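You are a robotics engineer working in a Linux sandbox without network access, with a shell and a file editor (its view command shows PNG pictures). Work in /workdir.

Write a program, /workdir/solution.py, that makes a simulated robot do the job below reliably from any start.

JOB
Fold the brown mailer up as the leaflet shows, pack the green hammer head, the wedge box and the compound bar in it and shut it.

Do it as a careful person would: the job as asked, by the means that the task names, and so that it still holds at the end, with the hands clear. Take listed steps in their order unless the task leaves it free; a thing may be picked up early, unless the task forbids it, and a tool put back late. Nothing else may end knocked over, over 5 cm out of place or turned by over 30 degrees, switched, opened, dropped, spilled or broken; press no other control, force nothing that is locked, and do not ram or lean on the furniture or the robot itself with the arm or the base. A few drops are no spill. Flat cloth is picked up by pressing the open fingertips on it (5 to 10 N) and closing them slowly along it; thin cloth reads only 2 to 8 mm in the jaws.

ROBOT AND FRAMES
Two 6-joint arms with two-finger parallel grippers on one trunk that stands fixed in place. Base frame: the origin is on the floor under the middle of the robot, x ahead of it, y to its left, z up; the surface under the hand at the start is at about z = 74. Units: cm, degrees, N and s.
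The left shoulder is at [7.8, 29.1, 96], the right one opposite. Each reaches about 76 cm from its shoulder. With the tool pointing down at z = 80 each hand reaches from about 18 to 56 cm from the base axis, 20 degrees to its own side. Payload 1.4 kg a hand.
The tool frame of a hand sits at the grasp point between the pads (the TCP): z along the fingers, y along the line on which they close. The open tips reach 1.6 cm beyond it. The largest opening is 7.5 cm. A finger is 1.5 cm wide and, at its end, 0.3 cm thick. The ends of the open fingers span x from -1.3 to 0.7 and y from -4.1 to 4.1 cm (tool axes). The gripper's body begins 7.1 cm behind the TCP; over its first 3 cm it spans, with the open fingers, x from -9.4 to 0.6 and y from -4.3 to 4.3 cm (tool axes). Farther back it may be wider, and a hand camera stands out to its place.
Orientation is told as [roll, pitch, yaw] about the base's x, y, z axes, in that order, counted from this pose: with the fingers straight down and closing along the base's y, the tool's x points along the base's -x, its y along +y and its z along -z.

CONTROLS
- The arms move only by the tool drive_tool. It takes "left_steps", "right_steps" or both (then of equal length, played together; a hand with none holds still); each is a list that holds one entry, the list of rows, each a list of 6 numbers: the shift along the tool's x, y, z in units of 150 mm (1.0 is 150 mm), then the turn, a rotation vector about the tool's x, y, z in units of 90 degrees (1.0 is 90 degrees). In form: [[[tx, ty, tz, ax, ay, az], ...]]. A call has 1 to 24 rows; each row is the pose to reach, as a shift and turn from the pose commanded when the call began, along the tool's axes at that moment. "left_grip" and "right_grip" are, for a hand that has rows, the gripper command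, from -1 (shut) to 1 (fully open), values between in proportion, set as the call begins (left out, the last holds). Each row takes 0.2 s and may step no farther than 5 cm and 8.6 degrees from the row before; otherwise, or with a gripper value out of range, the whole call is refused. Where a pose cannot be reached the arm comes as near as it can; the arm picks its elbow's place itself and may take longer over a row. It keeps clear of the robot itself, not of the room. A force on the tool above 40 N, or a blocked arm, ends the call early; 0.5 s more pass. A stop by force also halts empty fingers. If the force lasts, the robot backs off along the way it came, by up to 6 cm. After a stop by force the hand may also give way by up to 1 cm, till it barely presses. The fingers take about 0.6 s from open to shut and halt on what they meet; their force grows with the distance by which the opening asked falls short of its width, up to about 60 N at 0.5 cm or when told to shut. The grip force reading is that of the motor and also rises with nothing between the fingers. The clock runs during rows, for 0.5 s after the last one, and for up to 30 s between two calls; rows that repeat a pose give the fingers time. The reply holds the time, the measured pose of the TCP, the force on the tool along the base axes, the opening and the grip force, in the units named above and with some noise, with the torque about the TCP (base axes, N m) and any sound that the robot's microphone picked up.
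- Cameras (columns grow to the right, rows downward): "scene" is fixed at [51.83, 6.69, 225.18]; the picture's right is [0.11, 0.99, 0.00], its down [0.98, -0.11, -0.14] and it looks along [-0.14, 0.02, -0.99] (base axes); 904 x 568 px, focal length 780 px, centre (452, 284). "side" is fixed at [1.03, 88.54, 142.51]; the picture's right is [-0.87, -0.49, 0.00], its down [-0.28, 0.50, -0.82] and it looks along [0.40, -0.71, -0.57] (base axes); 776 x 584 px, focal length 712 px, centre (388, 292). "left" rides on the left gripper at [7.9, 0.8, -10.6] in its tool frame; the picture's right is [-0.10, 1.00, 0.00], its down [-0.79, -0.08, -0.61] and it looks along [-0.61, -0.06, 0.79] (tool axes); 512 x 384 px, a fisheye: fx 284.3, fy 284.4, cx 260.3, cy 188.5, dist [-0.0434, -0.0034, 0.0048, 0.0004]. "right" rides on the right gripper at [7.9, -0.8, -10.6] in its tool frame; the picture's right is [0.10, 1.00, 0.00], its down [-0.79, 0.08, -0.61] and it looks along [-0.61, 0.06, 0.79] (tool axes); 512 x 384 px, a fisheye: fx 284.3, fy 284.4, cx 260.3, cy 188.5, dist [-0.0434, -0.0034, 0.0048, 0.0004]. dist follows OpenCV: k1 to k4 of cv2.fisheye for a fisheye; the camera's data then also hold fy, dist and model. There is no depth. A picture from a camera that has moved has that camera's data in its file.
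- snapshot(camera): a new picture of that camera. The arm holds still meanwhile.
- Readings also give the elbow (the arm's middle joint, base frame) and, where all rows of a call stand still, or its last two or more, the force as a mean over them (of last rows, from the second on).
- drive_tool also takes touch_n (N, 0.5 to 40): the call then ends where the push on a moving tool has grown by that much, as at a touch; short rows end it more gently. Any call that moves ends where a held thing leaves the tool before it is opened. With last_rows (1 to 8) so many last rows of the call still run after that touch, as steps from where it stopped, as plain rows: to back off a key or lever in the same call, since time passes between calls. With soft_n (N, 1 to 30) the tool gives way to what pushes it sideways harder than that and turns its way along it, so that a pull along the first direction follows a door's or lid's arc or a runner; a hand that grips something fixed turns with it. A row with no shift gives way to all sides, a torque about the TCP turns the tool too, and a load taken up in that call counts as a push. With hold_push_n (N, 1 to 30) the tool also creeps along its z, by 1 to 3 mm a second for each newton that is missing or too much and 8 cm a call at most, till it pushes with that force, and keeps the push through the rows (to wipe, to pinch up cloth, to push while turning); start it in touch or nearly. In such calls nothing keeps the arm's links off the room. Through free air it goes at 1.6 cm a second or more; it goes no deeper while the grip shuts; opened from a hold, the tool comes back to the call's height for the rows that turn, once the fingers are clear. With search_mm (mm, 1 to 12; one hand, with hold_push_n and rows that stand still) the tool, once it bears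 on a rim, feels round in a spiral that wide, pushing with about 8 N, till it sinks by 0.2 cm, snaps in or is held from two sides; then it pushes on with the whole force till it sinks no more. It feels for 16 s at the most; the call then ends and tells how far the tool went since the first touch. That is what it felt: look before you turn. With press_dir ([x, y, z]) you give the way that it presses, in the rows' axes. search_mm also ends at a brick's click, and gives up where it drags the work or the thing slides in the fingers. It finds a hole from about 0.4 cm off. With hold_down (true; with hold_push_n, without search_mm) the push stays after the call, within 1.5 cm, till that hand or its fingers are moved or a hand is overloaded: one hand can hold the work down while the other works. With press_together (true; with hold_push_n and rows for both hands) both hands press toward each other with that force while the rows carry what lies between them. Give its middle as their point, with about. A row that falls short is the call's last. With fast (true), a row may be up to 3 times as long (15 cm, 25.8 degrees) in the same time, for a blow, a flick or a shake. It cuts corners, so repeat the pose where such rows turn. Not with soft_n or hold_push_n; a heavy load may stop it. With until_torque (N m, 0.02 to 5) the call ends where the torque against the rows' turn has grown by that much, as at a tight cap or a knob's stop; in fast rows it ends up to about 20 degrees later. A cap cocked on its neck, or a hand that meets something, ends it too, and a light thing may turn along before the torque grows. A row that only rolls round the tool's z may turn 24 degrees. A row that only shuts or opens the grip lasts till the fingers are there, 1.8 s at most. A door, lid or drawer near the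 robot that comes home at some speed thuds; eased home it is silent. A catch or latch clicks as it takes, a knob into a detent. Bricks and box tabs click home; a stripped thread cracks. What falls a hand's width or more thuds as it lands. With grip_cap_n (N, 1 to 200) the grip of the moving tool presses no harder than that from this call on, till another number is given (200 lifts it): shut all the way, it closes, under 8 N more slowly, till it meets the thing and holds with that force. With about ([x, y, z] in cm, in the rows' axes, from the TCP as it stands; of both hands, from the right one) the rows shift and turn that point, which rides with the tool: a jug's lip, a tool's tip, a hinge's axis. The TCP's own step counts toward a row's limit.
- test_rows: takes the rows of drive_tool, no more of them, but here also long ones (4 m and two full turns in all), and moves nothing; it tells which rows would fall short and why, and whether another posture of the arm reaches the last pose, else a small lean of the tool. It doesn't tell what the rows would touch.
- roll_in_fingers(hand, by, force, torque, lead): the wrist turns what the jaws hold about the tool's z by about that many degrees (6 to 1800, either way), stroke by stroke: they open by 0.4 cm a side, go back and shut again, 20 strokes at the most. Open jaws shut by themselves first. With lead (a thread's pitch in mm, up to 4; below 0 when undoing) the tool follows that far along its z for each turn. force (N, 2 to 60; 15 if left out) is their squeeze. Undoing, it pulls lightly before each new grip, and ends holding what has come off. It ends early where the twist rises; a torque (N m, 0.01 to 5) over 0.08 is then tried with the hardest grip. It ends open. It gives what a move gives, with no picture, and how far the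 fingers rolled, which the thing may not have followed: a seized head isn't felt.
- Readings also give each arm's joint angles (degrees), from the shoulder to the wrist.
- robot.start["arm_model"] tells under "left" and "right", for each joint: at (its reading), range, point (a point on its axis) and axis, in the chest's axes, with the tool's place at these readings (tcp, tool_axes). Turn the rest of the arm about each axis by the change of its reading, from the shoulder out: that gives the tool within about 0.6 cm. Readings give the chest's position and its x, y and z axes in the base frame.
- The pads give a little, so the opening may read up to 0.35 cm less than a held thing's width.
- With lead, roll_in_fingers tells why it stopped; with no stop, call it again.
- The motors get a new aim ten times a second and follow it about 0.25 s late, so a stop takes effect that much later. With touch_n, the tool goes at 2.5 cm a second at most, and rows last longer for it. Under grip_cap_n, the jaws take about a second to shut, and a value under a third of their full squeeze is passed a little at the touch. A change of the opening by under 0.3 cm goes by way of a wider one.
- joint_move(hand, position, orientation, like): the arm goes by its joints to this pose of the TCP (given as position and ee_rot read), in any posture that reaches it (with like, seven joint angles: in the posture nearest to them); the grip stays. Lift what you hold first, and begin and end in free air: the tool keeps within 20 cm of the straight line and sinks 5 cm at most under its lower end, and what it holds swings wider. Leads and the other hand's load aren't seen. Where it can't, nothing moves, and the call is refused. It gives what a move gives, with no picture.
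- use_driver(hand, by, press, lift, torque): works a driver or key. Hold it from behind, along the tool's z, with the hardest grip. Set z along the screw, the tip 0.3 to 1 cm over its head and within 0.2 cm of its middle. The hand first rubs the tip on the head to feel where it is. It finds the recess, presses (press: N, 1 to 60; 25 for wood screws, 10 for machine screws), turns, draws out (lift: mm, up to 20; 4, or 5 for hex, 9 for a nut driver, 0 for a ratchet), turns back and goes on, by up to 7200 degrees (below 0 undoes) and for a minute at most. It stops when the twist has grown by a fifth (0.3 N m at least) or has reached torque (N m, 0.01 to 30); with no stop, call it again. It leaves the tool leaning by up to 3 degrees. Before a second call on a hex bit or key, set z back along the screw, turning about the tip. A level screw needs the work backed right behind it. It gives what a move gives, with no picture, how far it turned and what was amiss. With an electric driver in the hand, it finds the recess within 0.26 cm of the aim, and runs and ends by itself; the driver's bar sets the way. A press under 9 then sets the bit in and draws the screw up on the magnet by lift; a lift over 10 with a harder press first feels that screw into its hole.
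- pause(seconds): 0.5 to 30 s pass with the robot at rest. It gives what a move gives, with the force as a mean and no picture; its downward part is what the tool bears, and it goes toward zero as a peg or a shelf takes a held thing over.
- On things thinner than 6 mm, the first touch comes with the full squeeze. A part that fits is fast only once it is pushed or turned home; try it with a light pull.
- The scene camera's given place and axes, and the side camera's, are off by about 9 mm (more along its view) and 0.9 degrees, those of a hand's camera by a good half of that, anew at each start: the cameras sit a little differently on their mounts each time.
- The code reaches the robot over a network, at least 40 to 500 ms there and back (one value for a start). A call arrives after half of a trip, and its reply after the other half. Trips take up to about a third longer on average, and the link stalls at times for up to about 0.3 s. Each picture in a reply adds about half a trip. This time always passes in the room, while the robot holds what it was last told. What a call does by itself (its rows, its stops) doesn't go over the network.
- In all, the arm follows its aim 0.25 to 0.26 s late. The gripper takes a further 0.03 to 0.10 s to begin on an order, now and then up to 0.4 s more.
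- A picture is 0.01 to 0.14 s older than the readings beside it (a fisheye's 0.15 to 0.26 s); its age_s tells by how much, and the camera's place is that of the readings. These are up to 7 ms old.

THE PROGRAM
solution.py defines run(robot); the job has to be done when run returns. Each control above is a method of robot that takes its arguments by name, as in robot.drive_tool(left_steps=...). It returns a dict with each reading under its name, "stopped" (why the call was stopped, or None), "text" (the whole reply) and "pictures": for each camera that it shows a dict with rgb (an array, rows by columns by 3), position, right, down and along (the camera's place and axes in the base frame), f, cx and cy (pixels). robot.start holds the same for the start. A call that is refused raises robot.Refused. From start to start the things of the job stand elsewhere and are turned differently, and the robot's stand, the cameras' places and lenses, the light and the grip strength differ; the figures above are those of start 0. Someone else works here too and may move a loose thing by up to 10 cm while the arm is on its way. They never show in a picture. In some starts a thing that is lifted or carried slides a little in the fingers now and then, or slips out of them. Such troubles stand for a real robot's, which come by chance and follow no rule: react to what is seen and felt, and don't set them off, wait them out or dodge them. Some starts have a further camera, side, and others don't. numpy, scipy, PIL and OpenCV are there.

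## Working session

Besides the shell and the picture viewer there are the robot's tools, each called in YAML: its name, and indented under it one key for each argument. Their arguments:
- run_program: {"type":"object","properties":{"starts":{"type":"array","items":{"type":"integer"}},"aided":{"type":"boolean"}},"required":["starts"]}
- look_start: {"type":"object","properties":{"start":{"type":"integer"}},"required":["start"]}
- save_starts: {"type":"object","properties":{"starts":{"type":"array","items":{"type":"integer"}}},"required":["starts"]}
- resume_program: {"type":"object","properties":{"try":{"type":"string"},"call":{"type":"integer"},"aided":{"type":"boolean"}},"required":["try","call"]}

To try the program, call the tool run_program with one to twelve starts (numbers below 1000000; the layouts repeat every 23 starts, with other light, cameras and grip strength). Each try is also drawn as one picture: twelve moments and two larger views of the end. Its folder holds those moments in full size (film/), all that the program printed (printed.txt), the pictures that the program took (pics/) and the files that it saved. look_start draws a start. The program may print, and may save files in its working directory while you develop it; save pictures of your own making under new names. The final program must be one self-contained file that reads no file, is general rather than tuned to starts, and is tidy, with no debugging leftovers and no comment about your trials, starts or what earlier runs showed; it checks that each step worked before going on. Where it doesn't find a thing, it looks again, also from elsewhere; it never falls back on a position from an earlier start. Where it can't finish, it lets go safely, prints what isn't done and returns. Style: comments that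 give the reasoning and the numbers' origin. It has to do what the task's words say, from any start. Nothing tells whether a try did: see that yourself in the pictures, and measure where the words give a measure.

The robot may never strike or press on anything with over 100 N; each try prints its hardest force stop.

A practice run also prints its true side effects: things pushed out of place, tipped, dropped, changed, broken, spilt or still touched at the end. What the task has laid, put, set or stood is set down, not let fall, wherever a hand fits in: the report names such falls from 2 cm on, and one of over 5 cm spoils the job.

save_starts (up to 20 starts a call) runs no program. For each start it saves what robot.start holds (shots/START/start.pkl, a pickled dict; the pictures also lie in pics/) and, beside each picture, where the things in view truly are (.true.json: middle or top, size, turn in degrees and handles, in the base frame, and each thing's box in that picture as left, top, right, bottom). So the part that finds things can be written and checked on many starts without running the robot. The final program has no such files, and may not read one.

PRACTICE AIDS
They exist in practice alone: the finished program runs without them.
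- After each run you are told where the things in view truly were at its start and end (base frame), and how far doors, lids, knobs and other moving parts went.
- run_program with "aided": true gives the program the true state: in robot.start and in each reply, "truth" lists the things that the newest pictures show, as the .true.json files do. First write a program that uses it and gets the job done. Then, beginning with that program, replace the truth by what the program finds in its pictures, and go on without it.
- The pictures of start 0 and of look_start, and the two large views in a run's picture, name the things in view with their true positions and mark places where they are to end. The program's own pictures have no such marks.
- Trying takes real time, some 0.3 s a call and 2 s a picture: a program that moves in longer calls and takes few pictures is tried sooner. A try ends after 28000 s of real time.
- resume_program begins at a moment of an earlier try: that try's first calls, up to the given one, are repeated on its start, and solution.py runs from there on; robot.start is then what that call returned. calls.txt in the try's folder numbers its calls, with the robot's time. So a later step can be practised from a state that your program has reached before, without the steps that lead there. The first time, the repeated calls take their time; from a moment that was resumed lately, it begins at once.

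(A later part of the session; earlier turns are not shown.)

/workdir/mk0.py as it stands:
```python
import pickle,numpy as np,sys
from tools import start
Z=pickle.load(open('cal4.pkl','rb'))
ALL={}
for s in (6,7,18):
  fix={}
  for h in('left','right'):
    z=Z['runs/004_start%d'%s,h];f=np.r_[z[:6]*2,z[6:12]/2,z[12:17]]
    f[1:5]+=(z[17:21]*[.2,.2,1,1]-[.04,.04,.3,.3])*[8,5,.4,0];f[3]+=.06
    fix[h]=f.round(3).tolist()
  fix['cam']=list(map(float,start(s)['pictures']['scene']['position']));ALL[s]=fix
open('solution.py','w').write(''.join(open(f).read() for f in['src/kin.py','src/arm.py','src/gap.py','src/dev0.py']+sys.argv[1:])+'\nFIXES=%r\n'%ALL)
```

```bash
cd /workdir && cat twin.py dry.py plan.py && python3 mk0.py e_lib.py e3.py
```

```text
"""Offline stand-in (my own model) for dry runs of manoeuvres."""
import mujoco,numpy as np,cv2,copy,pickle
exec(open('/workdir/src/kin.py').read())
CAP=[(0,[0,1,1.3],[-1,4,-7],.5),(0,[0,-1,1.3],[-1,-4,-7],.5),(0,[0,1,1.3],[-9,4,-5.5],.5),(0,[0,-1,1.3],[-9,-4,-5.5],.5),
(0,[-8.4,2.7,-8.2],[-8.4,-2.7,-8.2],1.7),(0,[-1,2.8,-8.6],[-1,-2.8,-8.6],1.7),(0,[-4.6,0,-10],[-4.6,0,-15],3.1),(0,[9,1,-12],[9,-1,-12],1.6),(0,[0,0,-12],[8,0,-12],.7),
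(1,[2,0,-1],[0,0,2],2.9),(2,[5.2,0,4.3],[7.6,0,7.3],3.6),(2,[2.1,0,3.9],[7.4,0,3.5],2.35),(2,[.4,-1.8,.5],[.4,1.8,.5],3.6),(3,[5,0,3.4],[25.2,0,.3],4.06),(4,[0,0,0],[26,0,0],5.2)]
LK=np.array([c[0] for c in CAP]);CX=np.array([[*c[1],*c[2],c[3]] for c in CAP],float)
def caps(h,q):
    p,R,P,A=chain(h,q);s=SIGN[h]
    def fr(a,b,y):
        x=(b-a)/np.linalg.norm(b-a);return np.stack([x,y,np.cross(x,y)],1)
    x5=R[:,2];z5=A[4]*s
    F=[(p,R),(P[4],np.stack([x5,np.cross(z5,x5),z5],1)),(P[3],fr(P[3],P[4],A[3])),(P[2],fr(P[2],P[3],A[3])),(P[1],fr(P[1],P[2],A[3]))]
    o=np.array([F[k][0] for k in LK]);M=np.array([F[k][1] for k in LK])
    return o+np.einsum('kij,kj->ki',M,CX[:,:3]),o+np.einsum('kij,kj->ki',M,CX[:,3:6])
def segd(a,b,c,d):
    u=b-a;v=d-c;w=a-c;A=(u*u).sum(-1)+1e-9;B=(u*v).sum(-1);C=(v*v).sum(-1)+1e-9;D=(u*w).sum(-1);E=(v*w).sum(-1)
    s=np.clip((B*E-C*D)/(A*C-B*B+1e-9),0,1);t=np.clip((B*s+E)/C,0,1);s=np.clip((B*t-D)/A,0,1)
    return np.linalg.norm(w+s[...,None]*u-t[...,None]*v,axis=-1)
def gaps(Q):
    (a,b),(c,d)=E=[caps(h,Q[h]) for h in SIGN];r=CX[:,6]
    g=segd(a[:,None],b[:,None],c[None],d[None])-r[:,None]-r;hh=np.outer(LK==0,LK==0)
    out={'arm':g[~hh].min(),'hand':g[hh].min()}
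    for h,(a,b) in zip(SIGN,E):
        p=(a+np.linspace(0,1,5)[:,None,None]*(b-a))[:,:-2]
        g1=np.hypot(np.maximum(p[...,0]-16,0),np.maximum(p[...,2]-89.2,0));g2=np.hypot(p[...,0]+1,p[...,1])-3
        g3=np.sqrt((p[...,0]-5)**2+(abs(p[...,1])-30)**2+np.maximum(abs(p[...,2]-90)-6,0)**2)-6
        own=(segd(a[:9,None],b[:9,None],a[None,-2:],b[None,-2:])-r[:9,None]-r[-2:]).min()
        out['body'+h[0]]=min((np.minimum(np.minimum(g1,g2),g3)-r[:-2]).min(),own+2)
        out['lim'+h[0]]=min((Q[h]-Q_LOW).min(),(Q_HIGH-Q[h]).min())
    return out
T=.14
def panels():
    R=lambda u0,u1,v0,v1:[(u0,v0),(u1,v0),(u1,v1),(u0,v1)]
    P=[('floor',None,(0,0),None,R(-10.32,10.32,-6.15,6.15),0),('front wall','floor',(0,-6.15),(-1,0),R(-10,10,-12.85,-6.15),20),('back wall','floor',(0,6.15),(1,0),R(-10,10,6.15,12.88),20),
       ('lid','back wall',(0,12.88),(1,0),R(-9.2,9.2,12.88,24.86),18.4),('tuck flap','lid',(0,24.86),(1,0),[(-8.75,24.86),(8.75,24.86),(8.75,29),(8.2,30.4),(6.75,31),(-6.75,31),(-8.2,30.4),(-8.75,29)],17.5)]
    for n,s in(('right',1),('left',-1)):
        M=lambda L,t=1:[(s*u,t*v) for u,v in L];ear=[(10,6.5),(10,12.6),(13.4,12.45),(15.75,11),(15.75,6.9),(15.4,6.55)]
        P+=[(n+' front ear','front wall',(s*10,0),(0,-s),M(ear,-1),6.1),(n+' back ear','back wall',(s*10,0),(0,-s),M(ear),6.1),
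            (n+' outer wall','floor',(s*10.32,0),(0,-s),M(R(10.32,17.02,-6.3,6.3)),12.3),(n+' wall top',n+' outer wall',(s*17.02,0),(0,-s),M(R(17.02,17.7,-5.87,5.87)),11.7),
            (n+' inner wall',n+' wall top',(s*17.7,0),(0,-s),M([(17.7,-5.87),(24.2,-5.6),(24.2,5.6),(17.7,5.87)]),11.7),
            (n+' lid wing','lid',(s*9.2,0),(0,-s),M([(9.2,13.15),(10.3,13.4),(11.45,13.9),(13.17,15.45),(15,18.3),(15,22.2),(9.2,24.15)]),11)]
    return P
PAN=panels();LEN=np.array([p[5] for p in PAN[1:]])
f3=lambda v:' '.join('%.5f'%(x/100) for x in np.ravel(v))
def build(c,yaw,items,par):
    A=[];act=[];eq=[]
    def mesh(V): A.append('<mesh name="m%d" vertex="%s"/>'%(len(A),f3(V)));return 'type="mesh" mesh="m%d"'%(len(A)-1)
    def panel(p):
        n,_,o,ax,poly,L=p;V=np.array(poly);area=abs(cv2.contourArea(V.astype(np.float32)));lo,hi=V.min(0),V.max(0)
        g='type="box" pos="%s" size="%s"'%(f3([*(lo+hi)/2,0]),f3([*(hi-lo)/2,T])) if abs(area-np.prod(hi-lo))<.01 else mesh([(u,v,z) for u,v in poly for z in(-T,T)])
        j='<joint name="%s" pos="%s" axis="%d %d 0" stiffness="%f" damping="%f" frictionloss="%f" armature="2e-5" range="-100 %d"/>'%(n,f3([*o,0]),*ax,par['k']*L,L*3e-4,par['k']*L*.015,100 if 'top' in n else 170) if ax else '<freejoint name="floor"/>'
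        head='pos="%s" euler="0 0 %f"'%(f3([*c,74+T]),yaw) if not ax else ''
        return '<body name="%s" %s>%s<geom name="%s" %s mass="%f" friction="%f" rgba=".8 .6 .35 1"/>%s</body>'%(n,head,j,n,g,area*5e-5,par['mu'],''.join(panel(k) for k in PAN if k[1]==n))
    W=panel(PAN[0])
    for h in SIGN:
        p,R,P,Ax=chain(h,Q_HOME);a,b=caps(h,Q_HOME);ct='contype="%d" conaffinity="%d"'%((2,5) if h=='left' else (4,3));s=''
        for k in range(6):
            s+='<body gravcomp="1"><joint name="%s%d" pos="%s" axis="%s" armature="%f" damping="%f" frictionloss="%f" solimpfriction=".999 .999 .001"/><inertial pos="%s" mass="%f" diaginertia=".001 .001 .001"/>'%(h,k,f3(P[k]),f3(Ax[k]*100),.05 if k<3 else .004,6 if k<3 else .9,par['fr']*(.35 if k<3 else .06),f3(P[min(k+1,5)]/2+P[k]/2),[.2,1.4,1,.45,.4,.3][k])
            act.append('<position joint="%s%d" kp="%f"/>'%(h,k,[72,72,68,14,11.5,9][k]*par['kp']))
            for i in np.nonzero(LK==5-k)[0] if k<5 else ():s+='<geom name="%s arm%d" group="3" type="capsule" fromto="%s" size="%f" %s rgba=".7 .7 .7 1"/>'%(h[0].upper(),i,f3([a[i],b[i]]),CX[i,6]/100-.006,ct)
        N=h[0].upper();G=lambda n,g,m=.05:'<geom name="%s %s" %s mass="%f" %s friction="%f" rgba=".35 .35 %f 1"/>'%(N,n,g,m,ct,par['muf'],.35 if h=='left' else .5)
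        s+='<body name="%stool" gravcomp="1" pos="%s" xyaxes="%s">'%(h,f3(p),f3(R.T[:2]*100))+G('plate','type="box" pos="-.044 0 -.0845" size=".05 .043 .0135"',.3)+G('motor','type="cylinder" pos="-.044 0 -.135" size=".03 .04"')+G('cam','type="sphere" pos=".088 %f -.118" size=".017"'%(.008*SIGN[h]))+G('stalk','type="capsule" fromto="0 0 -.12 .08 0 -.12" size=".006"')
        for t in(1,-1):
            sec=[(1.55,.45,-.65,.25,.25),(-.25,.5,-2,.4,.3),(-2.4,.55,-4.3,1.1,.4),(-5.5,.6,-9,2.4,.6),(-7.1,.6,-9.4,2.4,2.4)]
            s+='<body gravcomp="1"><joint name="%sf%d" type="slide" axis="0 %d 0" armature="2" damping="150" range="0 .0375"/>'%(h,t,t)
            for i in range(4): s+=G('f%d%s'%(i,'+-'[t<0]),mesh([v for z,x1,x0,t1,t0 in sec[i:i+2] for v in((x1,0,z),(x1,t*t1,z),(x0,0,z),(x0,t*t0,z))]),.01)
            s+='</body>';act.append('<position joint="%sf%d" kp="24000" forcerange="-50 50"/>'%(h,t))
        eq.append('<joint joint1="%sf1" joint2="%sf-1" solref=".004 1"/>'%(h,h));W+=s+'</body>'*7
    for n,(p,y,sz,m) in items.items(): W+='<body name="%s" pos="%s" euler="0 0 %f"><freejoint/><geom name="%s" type="box" size="%s" mass="%f" friction=".5" rgba=".3 .8 .3 1"/></body>'%(n,f3(p),y,n,f3(np.array(sz)/2),m)
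    return mujoco.MjModel.from_xml_string('<mujoco><option timestep=".001" integrator="implicitfast" cone="elliptic" impratio="10"/><default><geom solref=".004 1" solimp=".97 .995 .001"/></default><asset>%s</asset><worldbody><geom name="table" type="plane" pos="0 0 .74" size="2 2 .1" friction="%f" rgba=".5 .6 .7 1"/>%s</worldbody><actuator>%s</actuator><equality>%s</equality></mujoco>'%(''.join(A),par['mut'],W,''.join(act),''.join(eq)))
PAR=dict(k=.06,M=.022,y0=40,y1=.0,mu=.5,mut=.6,muf=.75,fr=1,kp=1)
class Twin:
    class Refused(Exception):pass
    twin=True
    def __init__(s,c=(37,-2),yaw=-90,items={},**par):
        s.par={**PAR,**par};s.m=m=build(c,yaw,items,s.par);s.d=mujoco.MjData(m);s.items=items
        s.J={h:[m.joint(h+str(k)).qposadr[0] for k in range(6)] for h in SIGN};s.C=np.array([m.joint(p[0]).qposadr[0] for p in PAN[1:]])
        s.cmd={h:(np.array([28,35*SIGN[h],96.]),DOWN) for h in SIGN};s.q={h:joints_for(h,*s.cmd[h]) for h in SIGN};s.w={h:7.5 for h in SIGN};s.wn=dict(s.w)
        for h in SIGN:
            s.d.qpos[s.J[h]]=np.radians(s.q[h]-Q_HOME)
            for t in(1,-1): s.d.joint(h+'f%d'%t).qpos=.0375
        s.top=0*s.C;s.touch={};s.worst={};s.latch=set();s.sound='';s.film=None;s.play(s.q,.2);s.start=s.reply()
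    def play(s,Q,dur):
        n=int(dur/.01);q0=dict(s.q);m,d=s.m,s.d;f=np.zeros(6)
        for i in range(n):
            for k,h in enumerate(SIGN):
                if h in Q: s.q[h]=q0[h]+(Q[h]-q0[h])*(i+1)/n
                s.wn[h]+=np.clip((s.w[h] or -.3)-s.wn[h],-.125,.125)
                d.ctrl[8*k:8*k+6]=np.radians(s.q[h]-Q_HOME);d.ctrl[8*k+6:8*k+8]=s.wn[h]/200
            mujoco.mj_step(m,d,10)
            a=np.degrees(d.qpos[s.C]);s.top=np.maximum(s.top,a);y=np.clip(3.2+.6*s.top,13,s.par['y0']);r=np.clip(np.degrees(m.qpos_spring[s.C]),a-y,a+y)
            m.qpos_spring[s.C]=np.radians(r);m.jnt_stiffness[[m.joint(p[0]).id for p in PAN[1:]]]=s.par['M']*LEN/np.radians(y)
            if i%5==0:
                for j,c in enumerate(d.contact):
                    a,b=sorted(m.geom(g).name for g in c.geom)
                    if a[1]==' ': mujoco.mj_contactForce(m,d,j,f);k=a.rstrip('+-')+':'+short(b);s.touch[k]=max(s.touch.get(k,0),f[0])
        for k,v in gaps(s.q).items(): s.worst[k]=min(s.worst.get(k,99),v)
        if s.film is not None: s.film.append(d.qpos.copy())
    def report(s):
        t=' '.join('%s=%.0f'%x for x in sorted(s.touch.items()) if x[1]>.05)+' | '+' '.join('%s%s=%.1f'%('!!'*bool(v<.5),k,v) for k,v in s.worst.items() if v<(6 if 'lim' in k else 3));s.touch={};s.worst={};return t
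    def reply(s):
        r=dict(clock=round(s.d.time,1),stopped=None,text='')
        for h in SIGN:
            q=np.degrees(s.d.qpos[s.J[h]])+Q_HOME;p,R,P,A=chain(h,q);k=8*(h=='right')
            w=np.linalg.lstsq(np.c_[np.cross(A,p-P)/100,A],-s.d.actuator_force[k:k+6],rcond=None)[0]
            r.update({h+'_position':p,h+'_ee_rot':to_rpy(R),h+'_ft_force':w[:3],h+'_grip_force':round(-s.d.actuator_force[k+6],1),h+'_gripper_width':round(200*s.d.joint(h+'f1').qpos[0],2)})
        return r
    def drive_tool(s,**k):
        H=[h for h in SIGN if h+'_steps' in k];c0=dict(s.cmd)
        for h in H:
            if 'grip_cap_n' in k: i=6+8*(h=='right');f=min(50,k['grip_cap_n']);s.m.actuator_forcerange[i:i+2]=-f,50
            if h+'_grip' in k: s.w[h]=(k[h+'_grip']+1)*3.75
        for i in range(len(k[H[0]+'_steps'][0])):
            Q={}
            for h in H:
                r=np.array(k[h+'_steps'][0][i]);p,R=c0[h];new=p+R@r[:3]*15,R@Rotation.from_rotvec(r[3:]*90,degrees=True).as_matrix()
                w=Rotation.from_matrix(s.cmd[h][1].T@new[1]).as_rotvec(degrees=True);L=np.linalg.norm(new[0]-s.cmd[h][0]);f=3 if k.get('fast') else 1
                if L>5*f or np.linalg.norm(w)>8.6*f: raise s.Refused('row %d too long %.1f %s'%(i,L,w))
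                s.cmd[h]=new;Q[h]=joints_for(h,*new)
            s.play(Q,.2)
        s.play({},.5);return s.reply()
    def joint_move(s,hand,position,orientation):
        s.cmd[hand]=np.array(position),from_rpy(orientation);q=joints_for(hand,*s.cmd[hand]);q0=s.q[hand]
        for t in range(1,9): s.play({hand:q0+(q-q0)*t/8},.15)
        s.play({},.5);return s.reply()
    def pause(s,seconds): s.play({},min(seconds,1));return s.reply()
    def snapshot(s,camera):
        T=[]
        for n in ['floor',*s.items]:
            b=s.d.body(n);R=b.xmat.reshape(3,3)
            T.append(dict(name='brown mailer' if n=='floor' else n,centre=(b.xpos*100).round(1),yaw=round(np.degrees(np.arctan2(R[1,0],R[0,0]))),tilt=round(np.degrees(np.arccos(min(1,R[2,2]))))))
        T+=[dict(name='brown mailer '+p[0],now=round(float(np.degrees(a)),1)) for p,a in zip(PAN[1:],s.d.qpos[s.C])]
        return dict(truth=T,pictures={camera:dict(position=np.zeros(3),qpos=s.d.qpos.copy())})
    def draw(s,qpos,eye,at,half=22,size=(330,260)):
        d=mujoco.MjData(s.m);d.qpos[:]=qpos;mujoco.mj_forward(s.m,d);eye=np.array(eye,float);z=np.array(at)-eye;L=np.linalg.norm(z);z/=L
        x=np.cross(z,[0,0,1]);x/=np.linalg.norm(x);y=np.cross(z,x);w,h=size;U,V=np.meshgrid((np.arange(w)-w/2)*2*half/w/L,(np.arange(h)-h/2)*2*half/w/L)
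        vec=z+U[...,None]*x+V[...,None]*y;gid=np.zeros(w*h,np.int32);dist=np.zeros(w*h);nrm=np.zeros(w*h*3)
        mujoco.mj_multiRay(s.m,d,eye/100,vec.ravel(),np.array([1,1,1,0,0,0],np.uint8),1,-1,gid,dist,nrm,w*h,10)
        im=(s.m.geom_rgba[gid,:3]*(.55+.45*abs(nrm.reshape(-1,3)@np.array([.5,.3,.81])))[:,None]*(gid>=0)[:,None]).reshape(h,w,3)*300
        g=s.m.geom_bodyid[gid].reshape(h,w);im[1:,1:][(g[1:,1:]!=g[:-1,1:])|(g[1:,1:]!=g[1:,:-1])]*=.45
        return np.clip(im,0,255).astype(np.uint8)
def short(n): return n if n[1]==' ' or ' ' not in n else ''.join(w[0] for w in n.split())
"""python3 dry.py [load=state] [save=state] [par=..]: run solution.py on the stand-in"""
import sys,time
from twin import *
import twin
o=dict(a.split('=') for a in sys.argv[1:]);load=o.pop('load',None);save=o.pop('save',None);view=o.pop('view','-40,-60,45');sl=o.pop('sl',':')
t=pickle.load(open('v/%s.pkl'%load,'rb')) if load else Twin(**{k:eval(v) for k,v in o.items()})
t.start=t.reply();g={};exec(open('solution.py').read(),g);d=g['Dev'](t);t0=time.time()
try: g['exp'](d)
finally:
    if save: pickle.dump(t,open('v/%s.pkl'%save,'wb'))
    ims=[]
    for tag,c,p,cen in eval('d.ims[%s]'%sl):
        for e in view.split('/'):
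            im=t.draw(p['qpos'],cen+eval(e),cen+[2,0,9]);cv2.putText(im,tag,(4,16),0,.5,(255,255,0),1,cv2.LINE_AA);ims.append(im)
    while len(ims)%4: ims.append(ims[0]*0)
    if ims: cv2.imwrite('v/a.png',np.vstack([np.hstack(ims[i:i+4]) for i in range(0,len(ims),4)])[...,::-1])
    print('real %.0f s'%(time.time()-t0))
from twin import *
import builtins
G={};exec(open('src/kin.py').read()+open('src/arm.py').read().replace('print("LIMIT"','("LIMIT"')+open('src/dev0.py').read(),G);G['SAG'][:]=0
lean,ori,UP,RAD,STIFF=[G[k] for k in'lean ori UP RAD STIFFNESS'.split()]
A=lambda *a:np.array(a,float);Z=np.zeros(3);TIP=A(-.1,0,1.55)
def cmd(h,pose,c,yaw):
    B=turn(UP,yaw);R=B@pose[1];t=A(*c,74)+B@pose[0];q=joints_for(h,t-R@TIP,R)
    if q is None: return None
    if len(pose)>2:
        p,R,P,Ax=chain(h,q);q=q+np.cross(Ax,t-P)@(B@pose[2])/100/STIFF
    return q
def score(states,c=(37,-2),yaw=-90):
    W={}
    for l,r in states:
        Q={'left':cmd('left',l,c,yaw),'right':cmd('right',r,c,yaw)}
        if Q['left'] is None or Q['right'] is None: return -50,{}
        g={k:v*(2 if 'body' in k else .5 if 'lim' in k else 1) for k,v in gaps(Q).items()}
        for h in SIGN:
            a,b=caps(h,Q[h]);g['tab'+h[0]]=(np.minimum(a[4:,2],b[4:,2])-CX[4:,6]).min()-71+(abs((l if h=='left' else r)[-1][2])/3.5 if len(l if h=='left' else r)>2 else 0)
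        for k,v in g.items(): W[k]=min(W.get(k,99),v)
    return min(W.values()),W
def search(f,bounds,n=900,seed=0):
    rng=np.random.default_rng(seed);lo,hi=np.array(list(bounds.values()),float).T;X=rng.uniform(lo,hi,(n//3,len(lo)));S=[f(*x)[0] for x in X]
    x=X[np.argmax(S)];s=max(S)
    for i in range(2*n//3):
        y=np.clip(x+rng.normal(size=len(lo))*(hi-lo)*rng.choice([.02,.06,.15]),lo,hi);t=f(*y)[0]
        if t>s:x,s=y,t
    print(' '.join('%s=%.0f'%k for k in zip(bounds,x)),'->',show(f(*x)))
def show(r): return '%.1f '%r[0]+' '.join('%s=%.1f'%k for k in r[1].items() if k[1]<r[0]+4)
def table(h,pts,c=(40,0),yaw=-90,F=Z,azs=range(0,360,30),tilts=(0,20,35,50,60,70),other=None):
    "best score over camera roll; prints score(camera azimuth relative to az)"
    B=turn(UP,yaw);g=OTHER[h];o=other or (B.T@(A(28,45*SIGN[g],90)-A(*c,74)),B.T@DOWN)
    print(h,pts,'tilts',tilts)
    for az in azs:
        row=[]
        for t in tilts:
            S=[(score([((A(*p),lean(az,t,az+x),A(*F)),o)[::1 if h=='left' else -1] for p in pts],c,yaw)[0],x) for x in(-90,0,90,180)]
            row.append(' '.join('%s%d'%('RFLB'[(x+90)//90],min(9,s)) if s>1 else '..' for s,x in S))
        print('%4d  '%az+' | '.join(row))
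OTHER={'left':'right','right':'left'}
```

View /workdir/start0/pics/000_side.png

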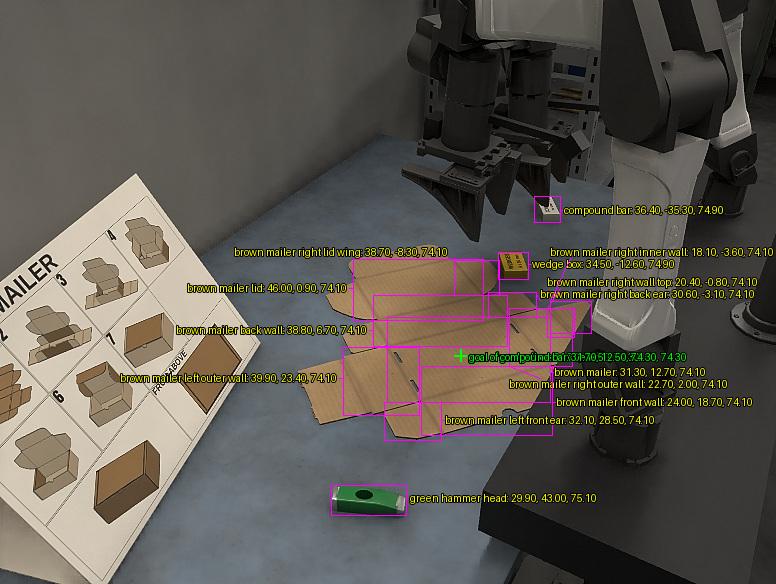

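run_program:
  starts: [6,18]
  aided: true

```text
start 6: the program ran to its end; ended at 33 s after 25 calls; force stops 1, the hardest at 40 N; side effects: none; picture: runs/022_start6/film.png
truly, at the start (base frame, cm): brown mailer middle [41.8, -0.3, 74.1], turned -93.0 degrees; green hammer head middle [30.8, 34.7, 75.1], turned -45.0 degrees; brown mailer inside top [42.2, -0.3, 74.3], turned -93.0 degrees; wedge box middle [40.8, -37.6, 74.9], turned 99.0 degrees; compound bar middle [51.2, -18.5, 74.9], turned -165.0 degrees; brown mailer left front ear middle [33.0, 12.8, 74.1], turned to -0.0 degrees (shut 90.0, open 0.0); brown mailer front wall middle [32.3, 0.1, 74.1], turned to 0.0 degrees (shut 90.0, open 0.0); brown mailer left outer wall middle [42.4, 13.4, 74.1], turned to 0.0 degrees (shut 90.0, open 0.0); brown mailer left wall top middle [42.6, 17.0, 74.1], turned to 0.0 degrees (shut 90.0, open 0.0); brown mailer left inner wall middle [42.7, 20.7, 74.1], turned to 0.0 degrees (shut 90.0, open 0.0); brown mailer right front ear middle [31.8, -12.6, 74.1], turned to -0.0 degrees (shut 90.0, open 0.0); brown mailer left back ear middle [51.7, 12.0, 74.1], turned to 0.0 degrees (shut 90.0, open 0.0); brown mailer back wall middle [51.3, -0.8, 74.1], turned to -0.0 degrees (shut 90.0, open 0.0); brown mailer right wall top middle [41.0, -17.7, 74.1], turned to 0.0 degrees (shut 90.0, open 0.0); brown mailer right inner wall middle [40.8, -21.3, 74.1], turned to 0.0 degrees (shut 90.0, open 0.0); brown mailer right outer wall middle [41.2, -14.0, 74.1], turned to 0.0 degrees (shut 90.0, open 0.0)
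truly, at the end (base frame, cm): brown mailer middle [41.6, -0.4, 74.2], turned -93.0 degrees; green hammer head middle [30.8, 34.7, 75.1], turned -45.0 degrees; brown mailer inside top [42.0, -0.4, 74.3], turned -93.0 degrees; wedge box middle [40.8, -37.6, 74.9], turned 99.0 degrees; compound bar middle [51.2, -18.5, 74.9], turned -165.0 degrees; brown mailer right front ear middle [31.7, -12.7, 74.7], turned to 0.0 degrees (shut 90.0, open 0.0); brown mailer front wall middle [32.2, 0.0, 74.7], turned to 9.5 degrees (shut 90.0, open 0.0); brown mailer back wall middle [51.1, -0.8, 74.2], turned to -0.0 degrees (shut 90.0, open 0.0); brown mailer left outer wall middle [42.3, 13.3, 74.2], turned to 0.0 degrees (shut 90.0, open 0.0); brown mailer right outer wall middle [41.0, -14.1, 74.2], turned to 0.0 degrees (shut 90.0, open 0.0); brown mailer left front ear middle [32.9, 12.8, 74.7], turned to -0.0 degrees (shut 90.0, open 0.0); brown mailer left back ear middle [51.6, 11.9, 74.2], turned to 0.0 degrees (shut 90.0, open 0.0); brown mailer left wall top middle [42.4, 17.0, 74.2], turned to -0.0 degrees (shut 90.0, open 0.0); brown mailer right wall top middle [40.8, -17.8, 74.2], turned to -0.0 degrees (shut 90.0, open 0.0); brown mailer left inner wall middle [42.6, 20.6, 74.2], turned to -0.0 degrees (shut 90.0, open 0.0); brown mailer right inner wall middle [40.7, -21.4, 74.2], turned to -0.0 degrees (shut 90.0, open 0.0)
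truly, parts that move: brown mailer left front ear turns from 90 (shut) to 0 (open) degrees: -0 at the start, -0 to -0 on the way, -0 at the end; brown mailer front wall turns from 90 (shut) to 0 (open) degrees: 0 at the start, 0 to 33.3 on the way, 9.5 at the end; brown mailer left outer wall turns from 90 (shut) to 0 (open) degrees: 0 at the start, 0 to 0 on the way, 0 at the end; brown mailer left wall top turns from 90 (shut) to 0 (open) degrees: 0 at the start, 0 to 0 on the way, -0 at the end; brown mailer left inner wall turns from 90 (shut) to 0 (open) degrees: 0 at the start, 0 to 0 on the way, -0 at the end; brown mailer right front ear turns from 90 (shut) to 0 (open) degrees: -0 at the start, -0 to -0 on the way, 0 at the end; brown mailer left back ear turns from 90 (shut) to 0 (open) degrees: 0 at the start, 0 to 0 on the way, 0 at the end; brown mailer back wall turns from 90 (shut) to 0 (open) degrees: -0 at the start, -0.1 to -0 on the way, -0 at the end
  nip 6.75 6.75 12.5
    15 6.43 13.9    21 6.42 13.9    27 6.4 13.3    33 6.37 16.0nipped t 23.6 [41.6 -0.3] -93.0 0 fw=9.5 
   >> stopped in row 5 (right hand): the force on the tool passed its limit at 40 N (the readings are from after the stop); the commanded pose is now the measured one
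FAIL RuntimeError('stopped in row 5 (right hand): the force on the tool passed its limit at 40 N (the readings are from after the stop); the commanded pose is now the measured one') [('run', 270), ('exp', 354), ('front', 340), ('go', 253), ('move', 189)]
fail t 31.8 [41.6 -0.4] -93.0 0 fw=9.5

start 18: the program ran to its end; ended at 63 s after 51 calls; force stops 0; side effects: post box left side is still touched; post box back is still touched; post box right dust is still touched; picture: runs/022_start18/film.png
truly, at the start (base frame, cm): brown mailer middle [37.3, -3.6, 74.1], turned -98.0 degrees; green hammer head middle [37.7, 41.1, 75.1], turned 177.0 degrees; brown mailer inside top [37.7, -3.7, 74.3], turned -98.0 degrees; wedge box middle [49.4, -35.2, 74.9], turned -61.0 degrees; compound bar middle [31.2, -35.1, 74.9], turned -4.0 degrees; brown mailer left front ear middle [29.7, 10.3, 74.1], turned to -0.0 degrees (shut 90.0, open 0.0); brown mailer left outer wall middle [39.1, 10.0, 74.1], turned to 0.0 degrees (shut 90.0, open 0.0); brown mailer left wall top middle [39.6, 13.6, 74.1], turned to 0.0 degrees (shut 90.0, open 0.0); brown mailer front wall middle [27.9, -2.3, 74.1], turned to 0.0 degrees (shut 90.0, open 0.0); brown mailer left inner wall middle [40.1, 17.2, 74.1], turned to 0.0 degrees (shut 90.0, open 0.0); brown mailer left back ear middle [48.3, 7.8, 74.1], turned to 0.0 degrees (shut 90.0, open 0.0); brown mailer back wall middle [46.7, -4.9, 74.1], turned to -0.0 degrees (shut 90.0, open 0.0); brown mailer right front ear middle [26.3, -15.0, 74.1], turned to -0.0 degrees (shut 90.0, open 0.0); brown mailer right outer wall middle [35.4, -17.2, 74.1], turned to 0.0 degrees (shut 90.0, open 0.0); brown mailer left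 lid wing middle [57.6, 5.4, 74.1], turned to 0.0 degrees (shut 90.0, open 0.0); brown mailer lid middle [56.0, -6.2, 74.1], turned to -0.0 degrees (shut 90.0, open 0.0)
truly, at the end (base frame, cm): brown mailer middle [29.3, 4.2, 74.5], turned -124.0 degrees; green hammer head middle [37.7, 41.1, 75.1], turned 177.0 degrees; brown mailer inside top [29.6, 4.0, 74.6], turned -124.0 degrees; wedge box middle [49.4, -35.2, 74.9], turned -61.0 degrees; compound bar middle [31.2, -35.1, 74.9], turned -4.0 degrees; brown mailer left outer wall middle [36.9, 15.6, 74.1], turned to 1.8 degrees (shut 90.0, open 0.0); brown mailer left wall top middle [38.9, 18.7, 74.1], turned to 1.0 degrees (shut 90.0, open 0.0); brown mailer right back ear middle [28.2, -10.3, 77.9], turned to 0.2 degrees (shut 90.0, open 0.0); brown mailer right lid wing middle [31.6, -10.0, 87.3], turned to 45.7 degrees (shut 90.0, open 0.0); brown mailer left back ear middle [42.4, 10.9, 77.1], turned to -1.5 degrees (shut 90.0, open 0.0); brown mailer left inner wall middle [40.9, 21.7, 74.2], turned to 0.0 degrees (shut 90.0, open 0.0); brown mailer left front ear middle [28.6, 20.1, 74.2], turned to 1.8 degrees (shut 90.0, open 0.0); brown mailer back wall middle [35.4, 0.3, 77.7], turned to 71.4 degrees (shut 90.0, open 0.0); brown mailer lid middle [38.9, -1.7, 86.0], turned to -12.1 degrees (shut 90.0, open 0.0); brown mailer right outer wall middle [21.7, -7.1, 74.9], turned to -0.1 degrees (shut 90.0, open 0.0); brown mailer right wall top middle [19.7, -10.2, 75.0], turned to 0.1 degrees (shut 90.0, open 0.0)
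truly, parts that move: brown mailer left front ear turns from 90 (shut) to 0 (open) degrees: -0 at the start, -0 to 3.5 on the way, 1.8 at the end; brown mailer left outer wall turns from 90 (shut) to 0 (open) degrees: 0 at the start, -0.1 to 3.7 on the way, 1.8 at the end; brown mailer left wall top turns from 90 (shut) to 0 (open) degrees: 0 at the start, 0 to 1 on the way, 1 at the end; brown mailer front wall turns from 90 (shut) to 0 (open) degrees: 0 at the start, 0 to 0.1 on the way, 0.1 at the end; brown mailer left inner wall turns from 90 (shut) to 0 (open) degrees: 0 at the start, 0 to 0 on the way, 0 at the end; brown mailer left back ear turns from 90 (shut) to 0 (open) degrees: 0 at the start, -1.7 to 0.6 on the way, -1.5 at the end; brown mailer back wall turns from 90 (shut) to 0 (open) degrees: -0 at the start, -0.1 to 75.4 on the way, 71.4 at the end; brown mailer right front ear turns from 90 (shut) to 0 (open) degrees: -0 at the start, -0 to -0 on the way, 0 at the end
  nip 6.13 6.06 12.6
    15 5.82 11.3    21 5.79 9.6    27 5.75 7.5    33 5.74 5.4r wing t 23.7 [37.3 -3.8] -98.0 0 rlw=11.6 
   down r aim [16.5 20.   0.2] tip [16.57 19.85  0.4 ] F [ 0.3   0.04 -0.1 ] 0.0
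   in r aim [ 7.   12.95  3.54] tip [ 8.16 14.31  3.5 ] F [ 4.97  4.13 -0.5 ] 0.0
in t 35.8 [37.6 -3.3] -94.0 0 bw=23.8 l=4.6 rlw=44.2 
   60 bw 50.6 0.4 ff 7.6 F [ 8.71  7.77 -0.5 ] dp [ 2.01  1.21 -0.37]
   90 bw 75.4 -9.6 ff 6.2 F [ 9.83  9.23 -2.  ] dp [ 2.08  1.77 -0.74]
   40 bw 38.3 1.0 ff 0.0 F [ 3.88 -2.27  1.5 ] dp [ 1.67  0.91 -0.52]
back t 44.2 [37.9 -3. ] -92.0 0 bw=38.3 l=1 rlw=46.7 
   90 bw 53.9 -12.3 ff 5.3 F [ 3.39  6.02 -2.3 ] dp [ 0.78  1.25 -0.54]
   120 bw 40.9 -3.4 ff 10.3 F [11.52  9.12  3.7 ] dp [ 2.53  0.9  -2.59]
   70 bw 48.3 0.5 ff 0.0 F [ 8.7  -1.07 -1.7 ] dp [ 1.52  0.18 -1.59]
   >> right hand out of reach, approached as far as the arm can: row 1 (row 1: the arm would meet the robot's body; short by 2.8 cm and 4.0 degrees)
FAIL RuntimeError(None) [('run', 270), ('exp', 354), ('back', 351), ('sweep', 327), ('go', 253), ('move', 189)]
fail t 62.5 [29.3  4.2] -124.0 2 bw=71.4 l=-12.2 lbe=-1.5 lfe=1.8 low=1.8 lwt=1 rlw=45.7
```

```bash
cd /workdir && sed -n 340p solution.py | cut -c1-200; python3 lg.py 022_start6 right 23 33 2>&1 | tail -12; cat lg.py; ls runs/022_start6/film
```

```text
        d.go(Rt,[finger(p,R,F,y) for p,F in(((7,-14,4),Z),((7,-14,.4),Z),((7,-13.8,.2),-3*UP),((7,-12.7,.2),A(0,4,-3)))],say='down');d.go(Rt,[finger(*P(a),A(0,g,f),y) for a,g,f in((10,7,-1),(15,8,2),(
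16 drive 23.6 [33.07, -5.79, 81.42] [6.3, 3.4, 89.6] [0.7, 1.7, -0.9] [0.04, -0.03, 0.02] w 7.46 0.0
19 drive 26.2 [31.13, -7.79, 79.91] [-23.6, -18.9, 97.2] [1.4, 1.2, -0.3] [0.0, 0.05, 0.05] w 6.95 0.0
20 joint 27.6 [31.11, -7.79, 79.92] [-23.6, -18.8, 97.2] [0.2, 0.0, -0.8] [-0.01, 0.03, 0.0] w 6.95 0.1
21 drive 30.0 [31.1, -7.78, 79.91] [-23.6, -18.8, 97.2] [0.6, 1.3, -0.9] [-0.03, 0.02, 0.02] w 6.95 0.1
22 drive 31.8 [30.86, -8.06, 76.51] [-23.4, -18.7, 97.1] [-0.9, -0.6, 4.0] [-0.04, 0.26, 0.06] w 6.94 0.0
import pickle,sys,glob,numpy as np
np.set_printoptions(precision=1,suppress=True,linewidth=200)
run=sorted(glob.glob('runs/'+sys.argv[1]+'*'))[0];L=pickle.load(open(run+'/log.pkl','rb'));h=sys.argv[2];t0,t1=map(float,sys.argv[3:5])
for i,(n,kw,r) in enumerate(L):
    if 'clock' in r and t0<=r['clock']<=t1: print(i,n[:5],r['clock'],np.array(r[h+'_position']).round(2).tolist(),r[h+'_ee_rot'],r[h+'_ft_force'],r[h+'_moment'],'w',r[h+'_gripper_width'],r[h+'_grip_force'])
00_0s.png
01_0s.png
02_1s.png
03_7s.png
04_12s.png
05_18s.png
06_18s.png
07_24s.png
08_24s.png
09_30s.png
10_32s.png
11_33s.png
```

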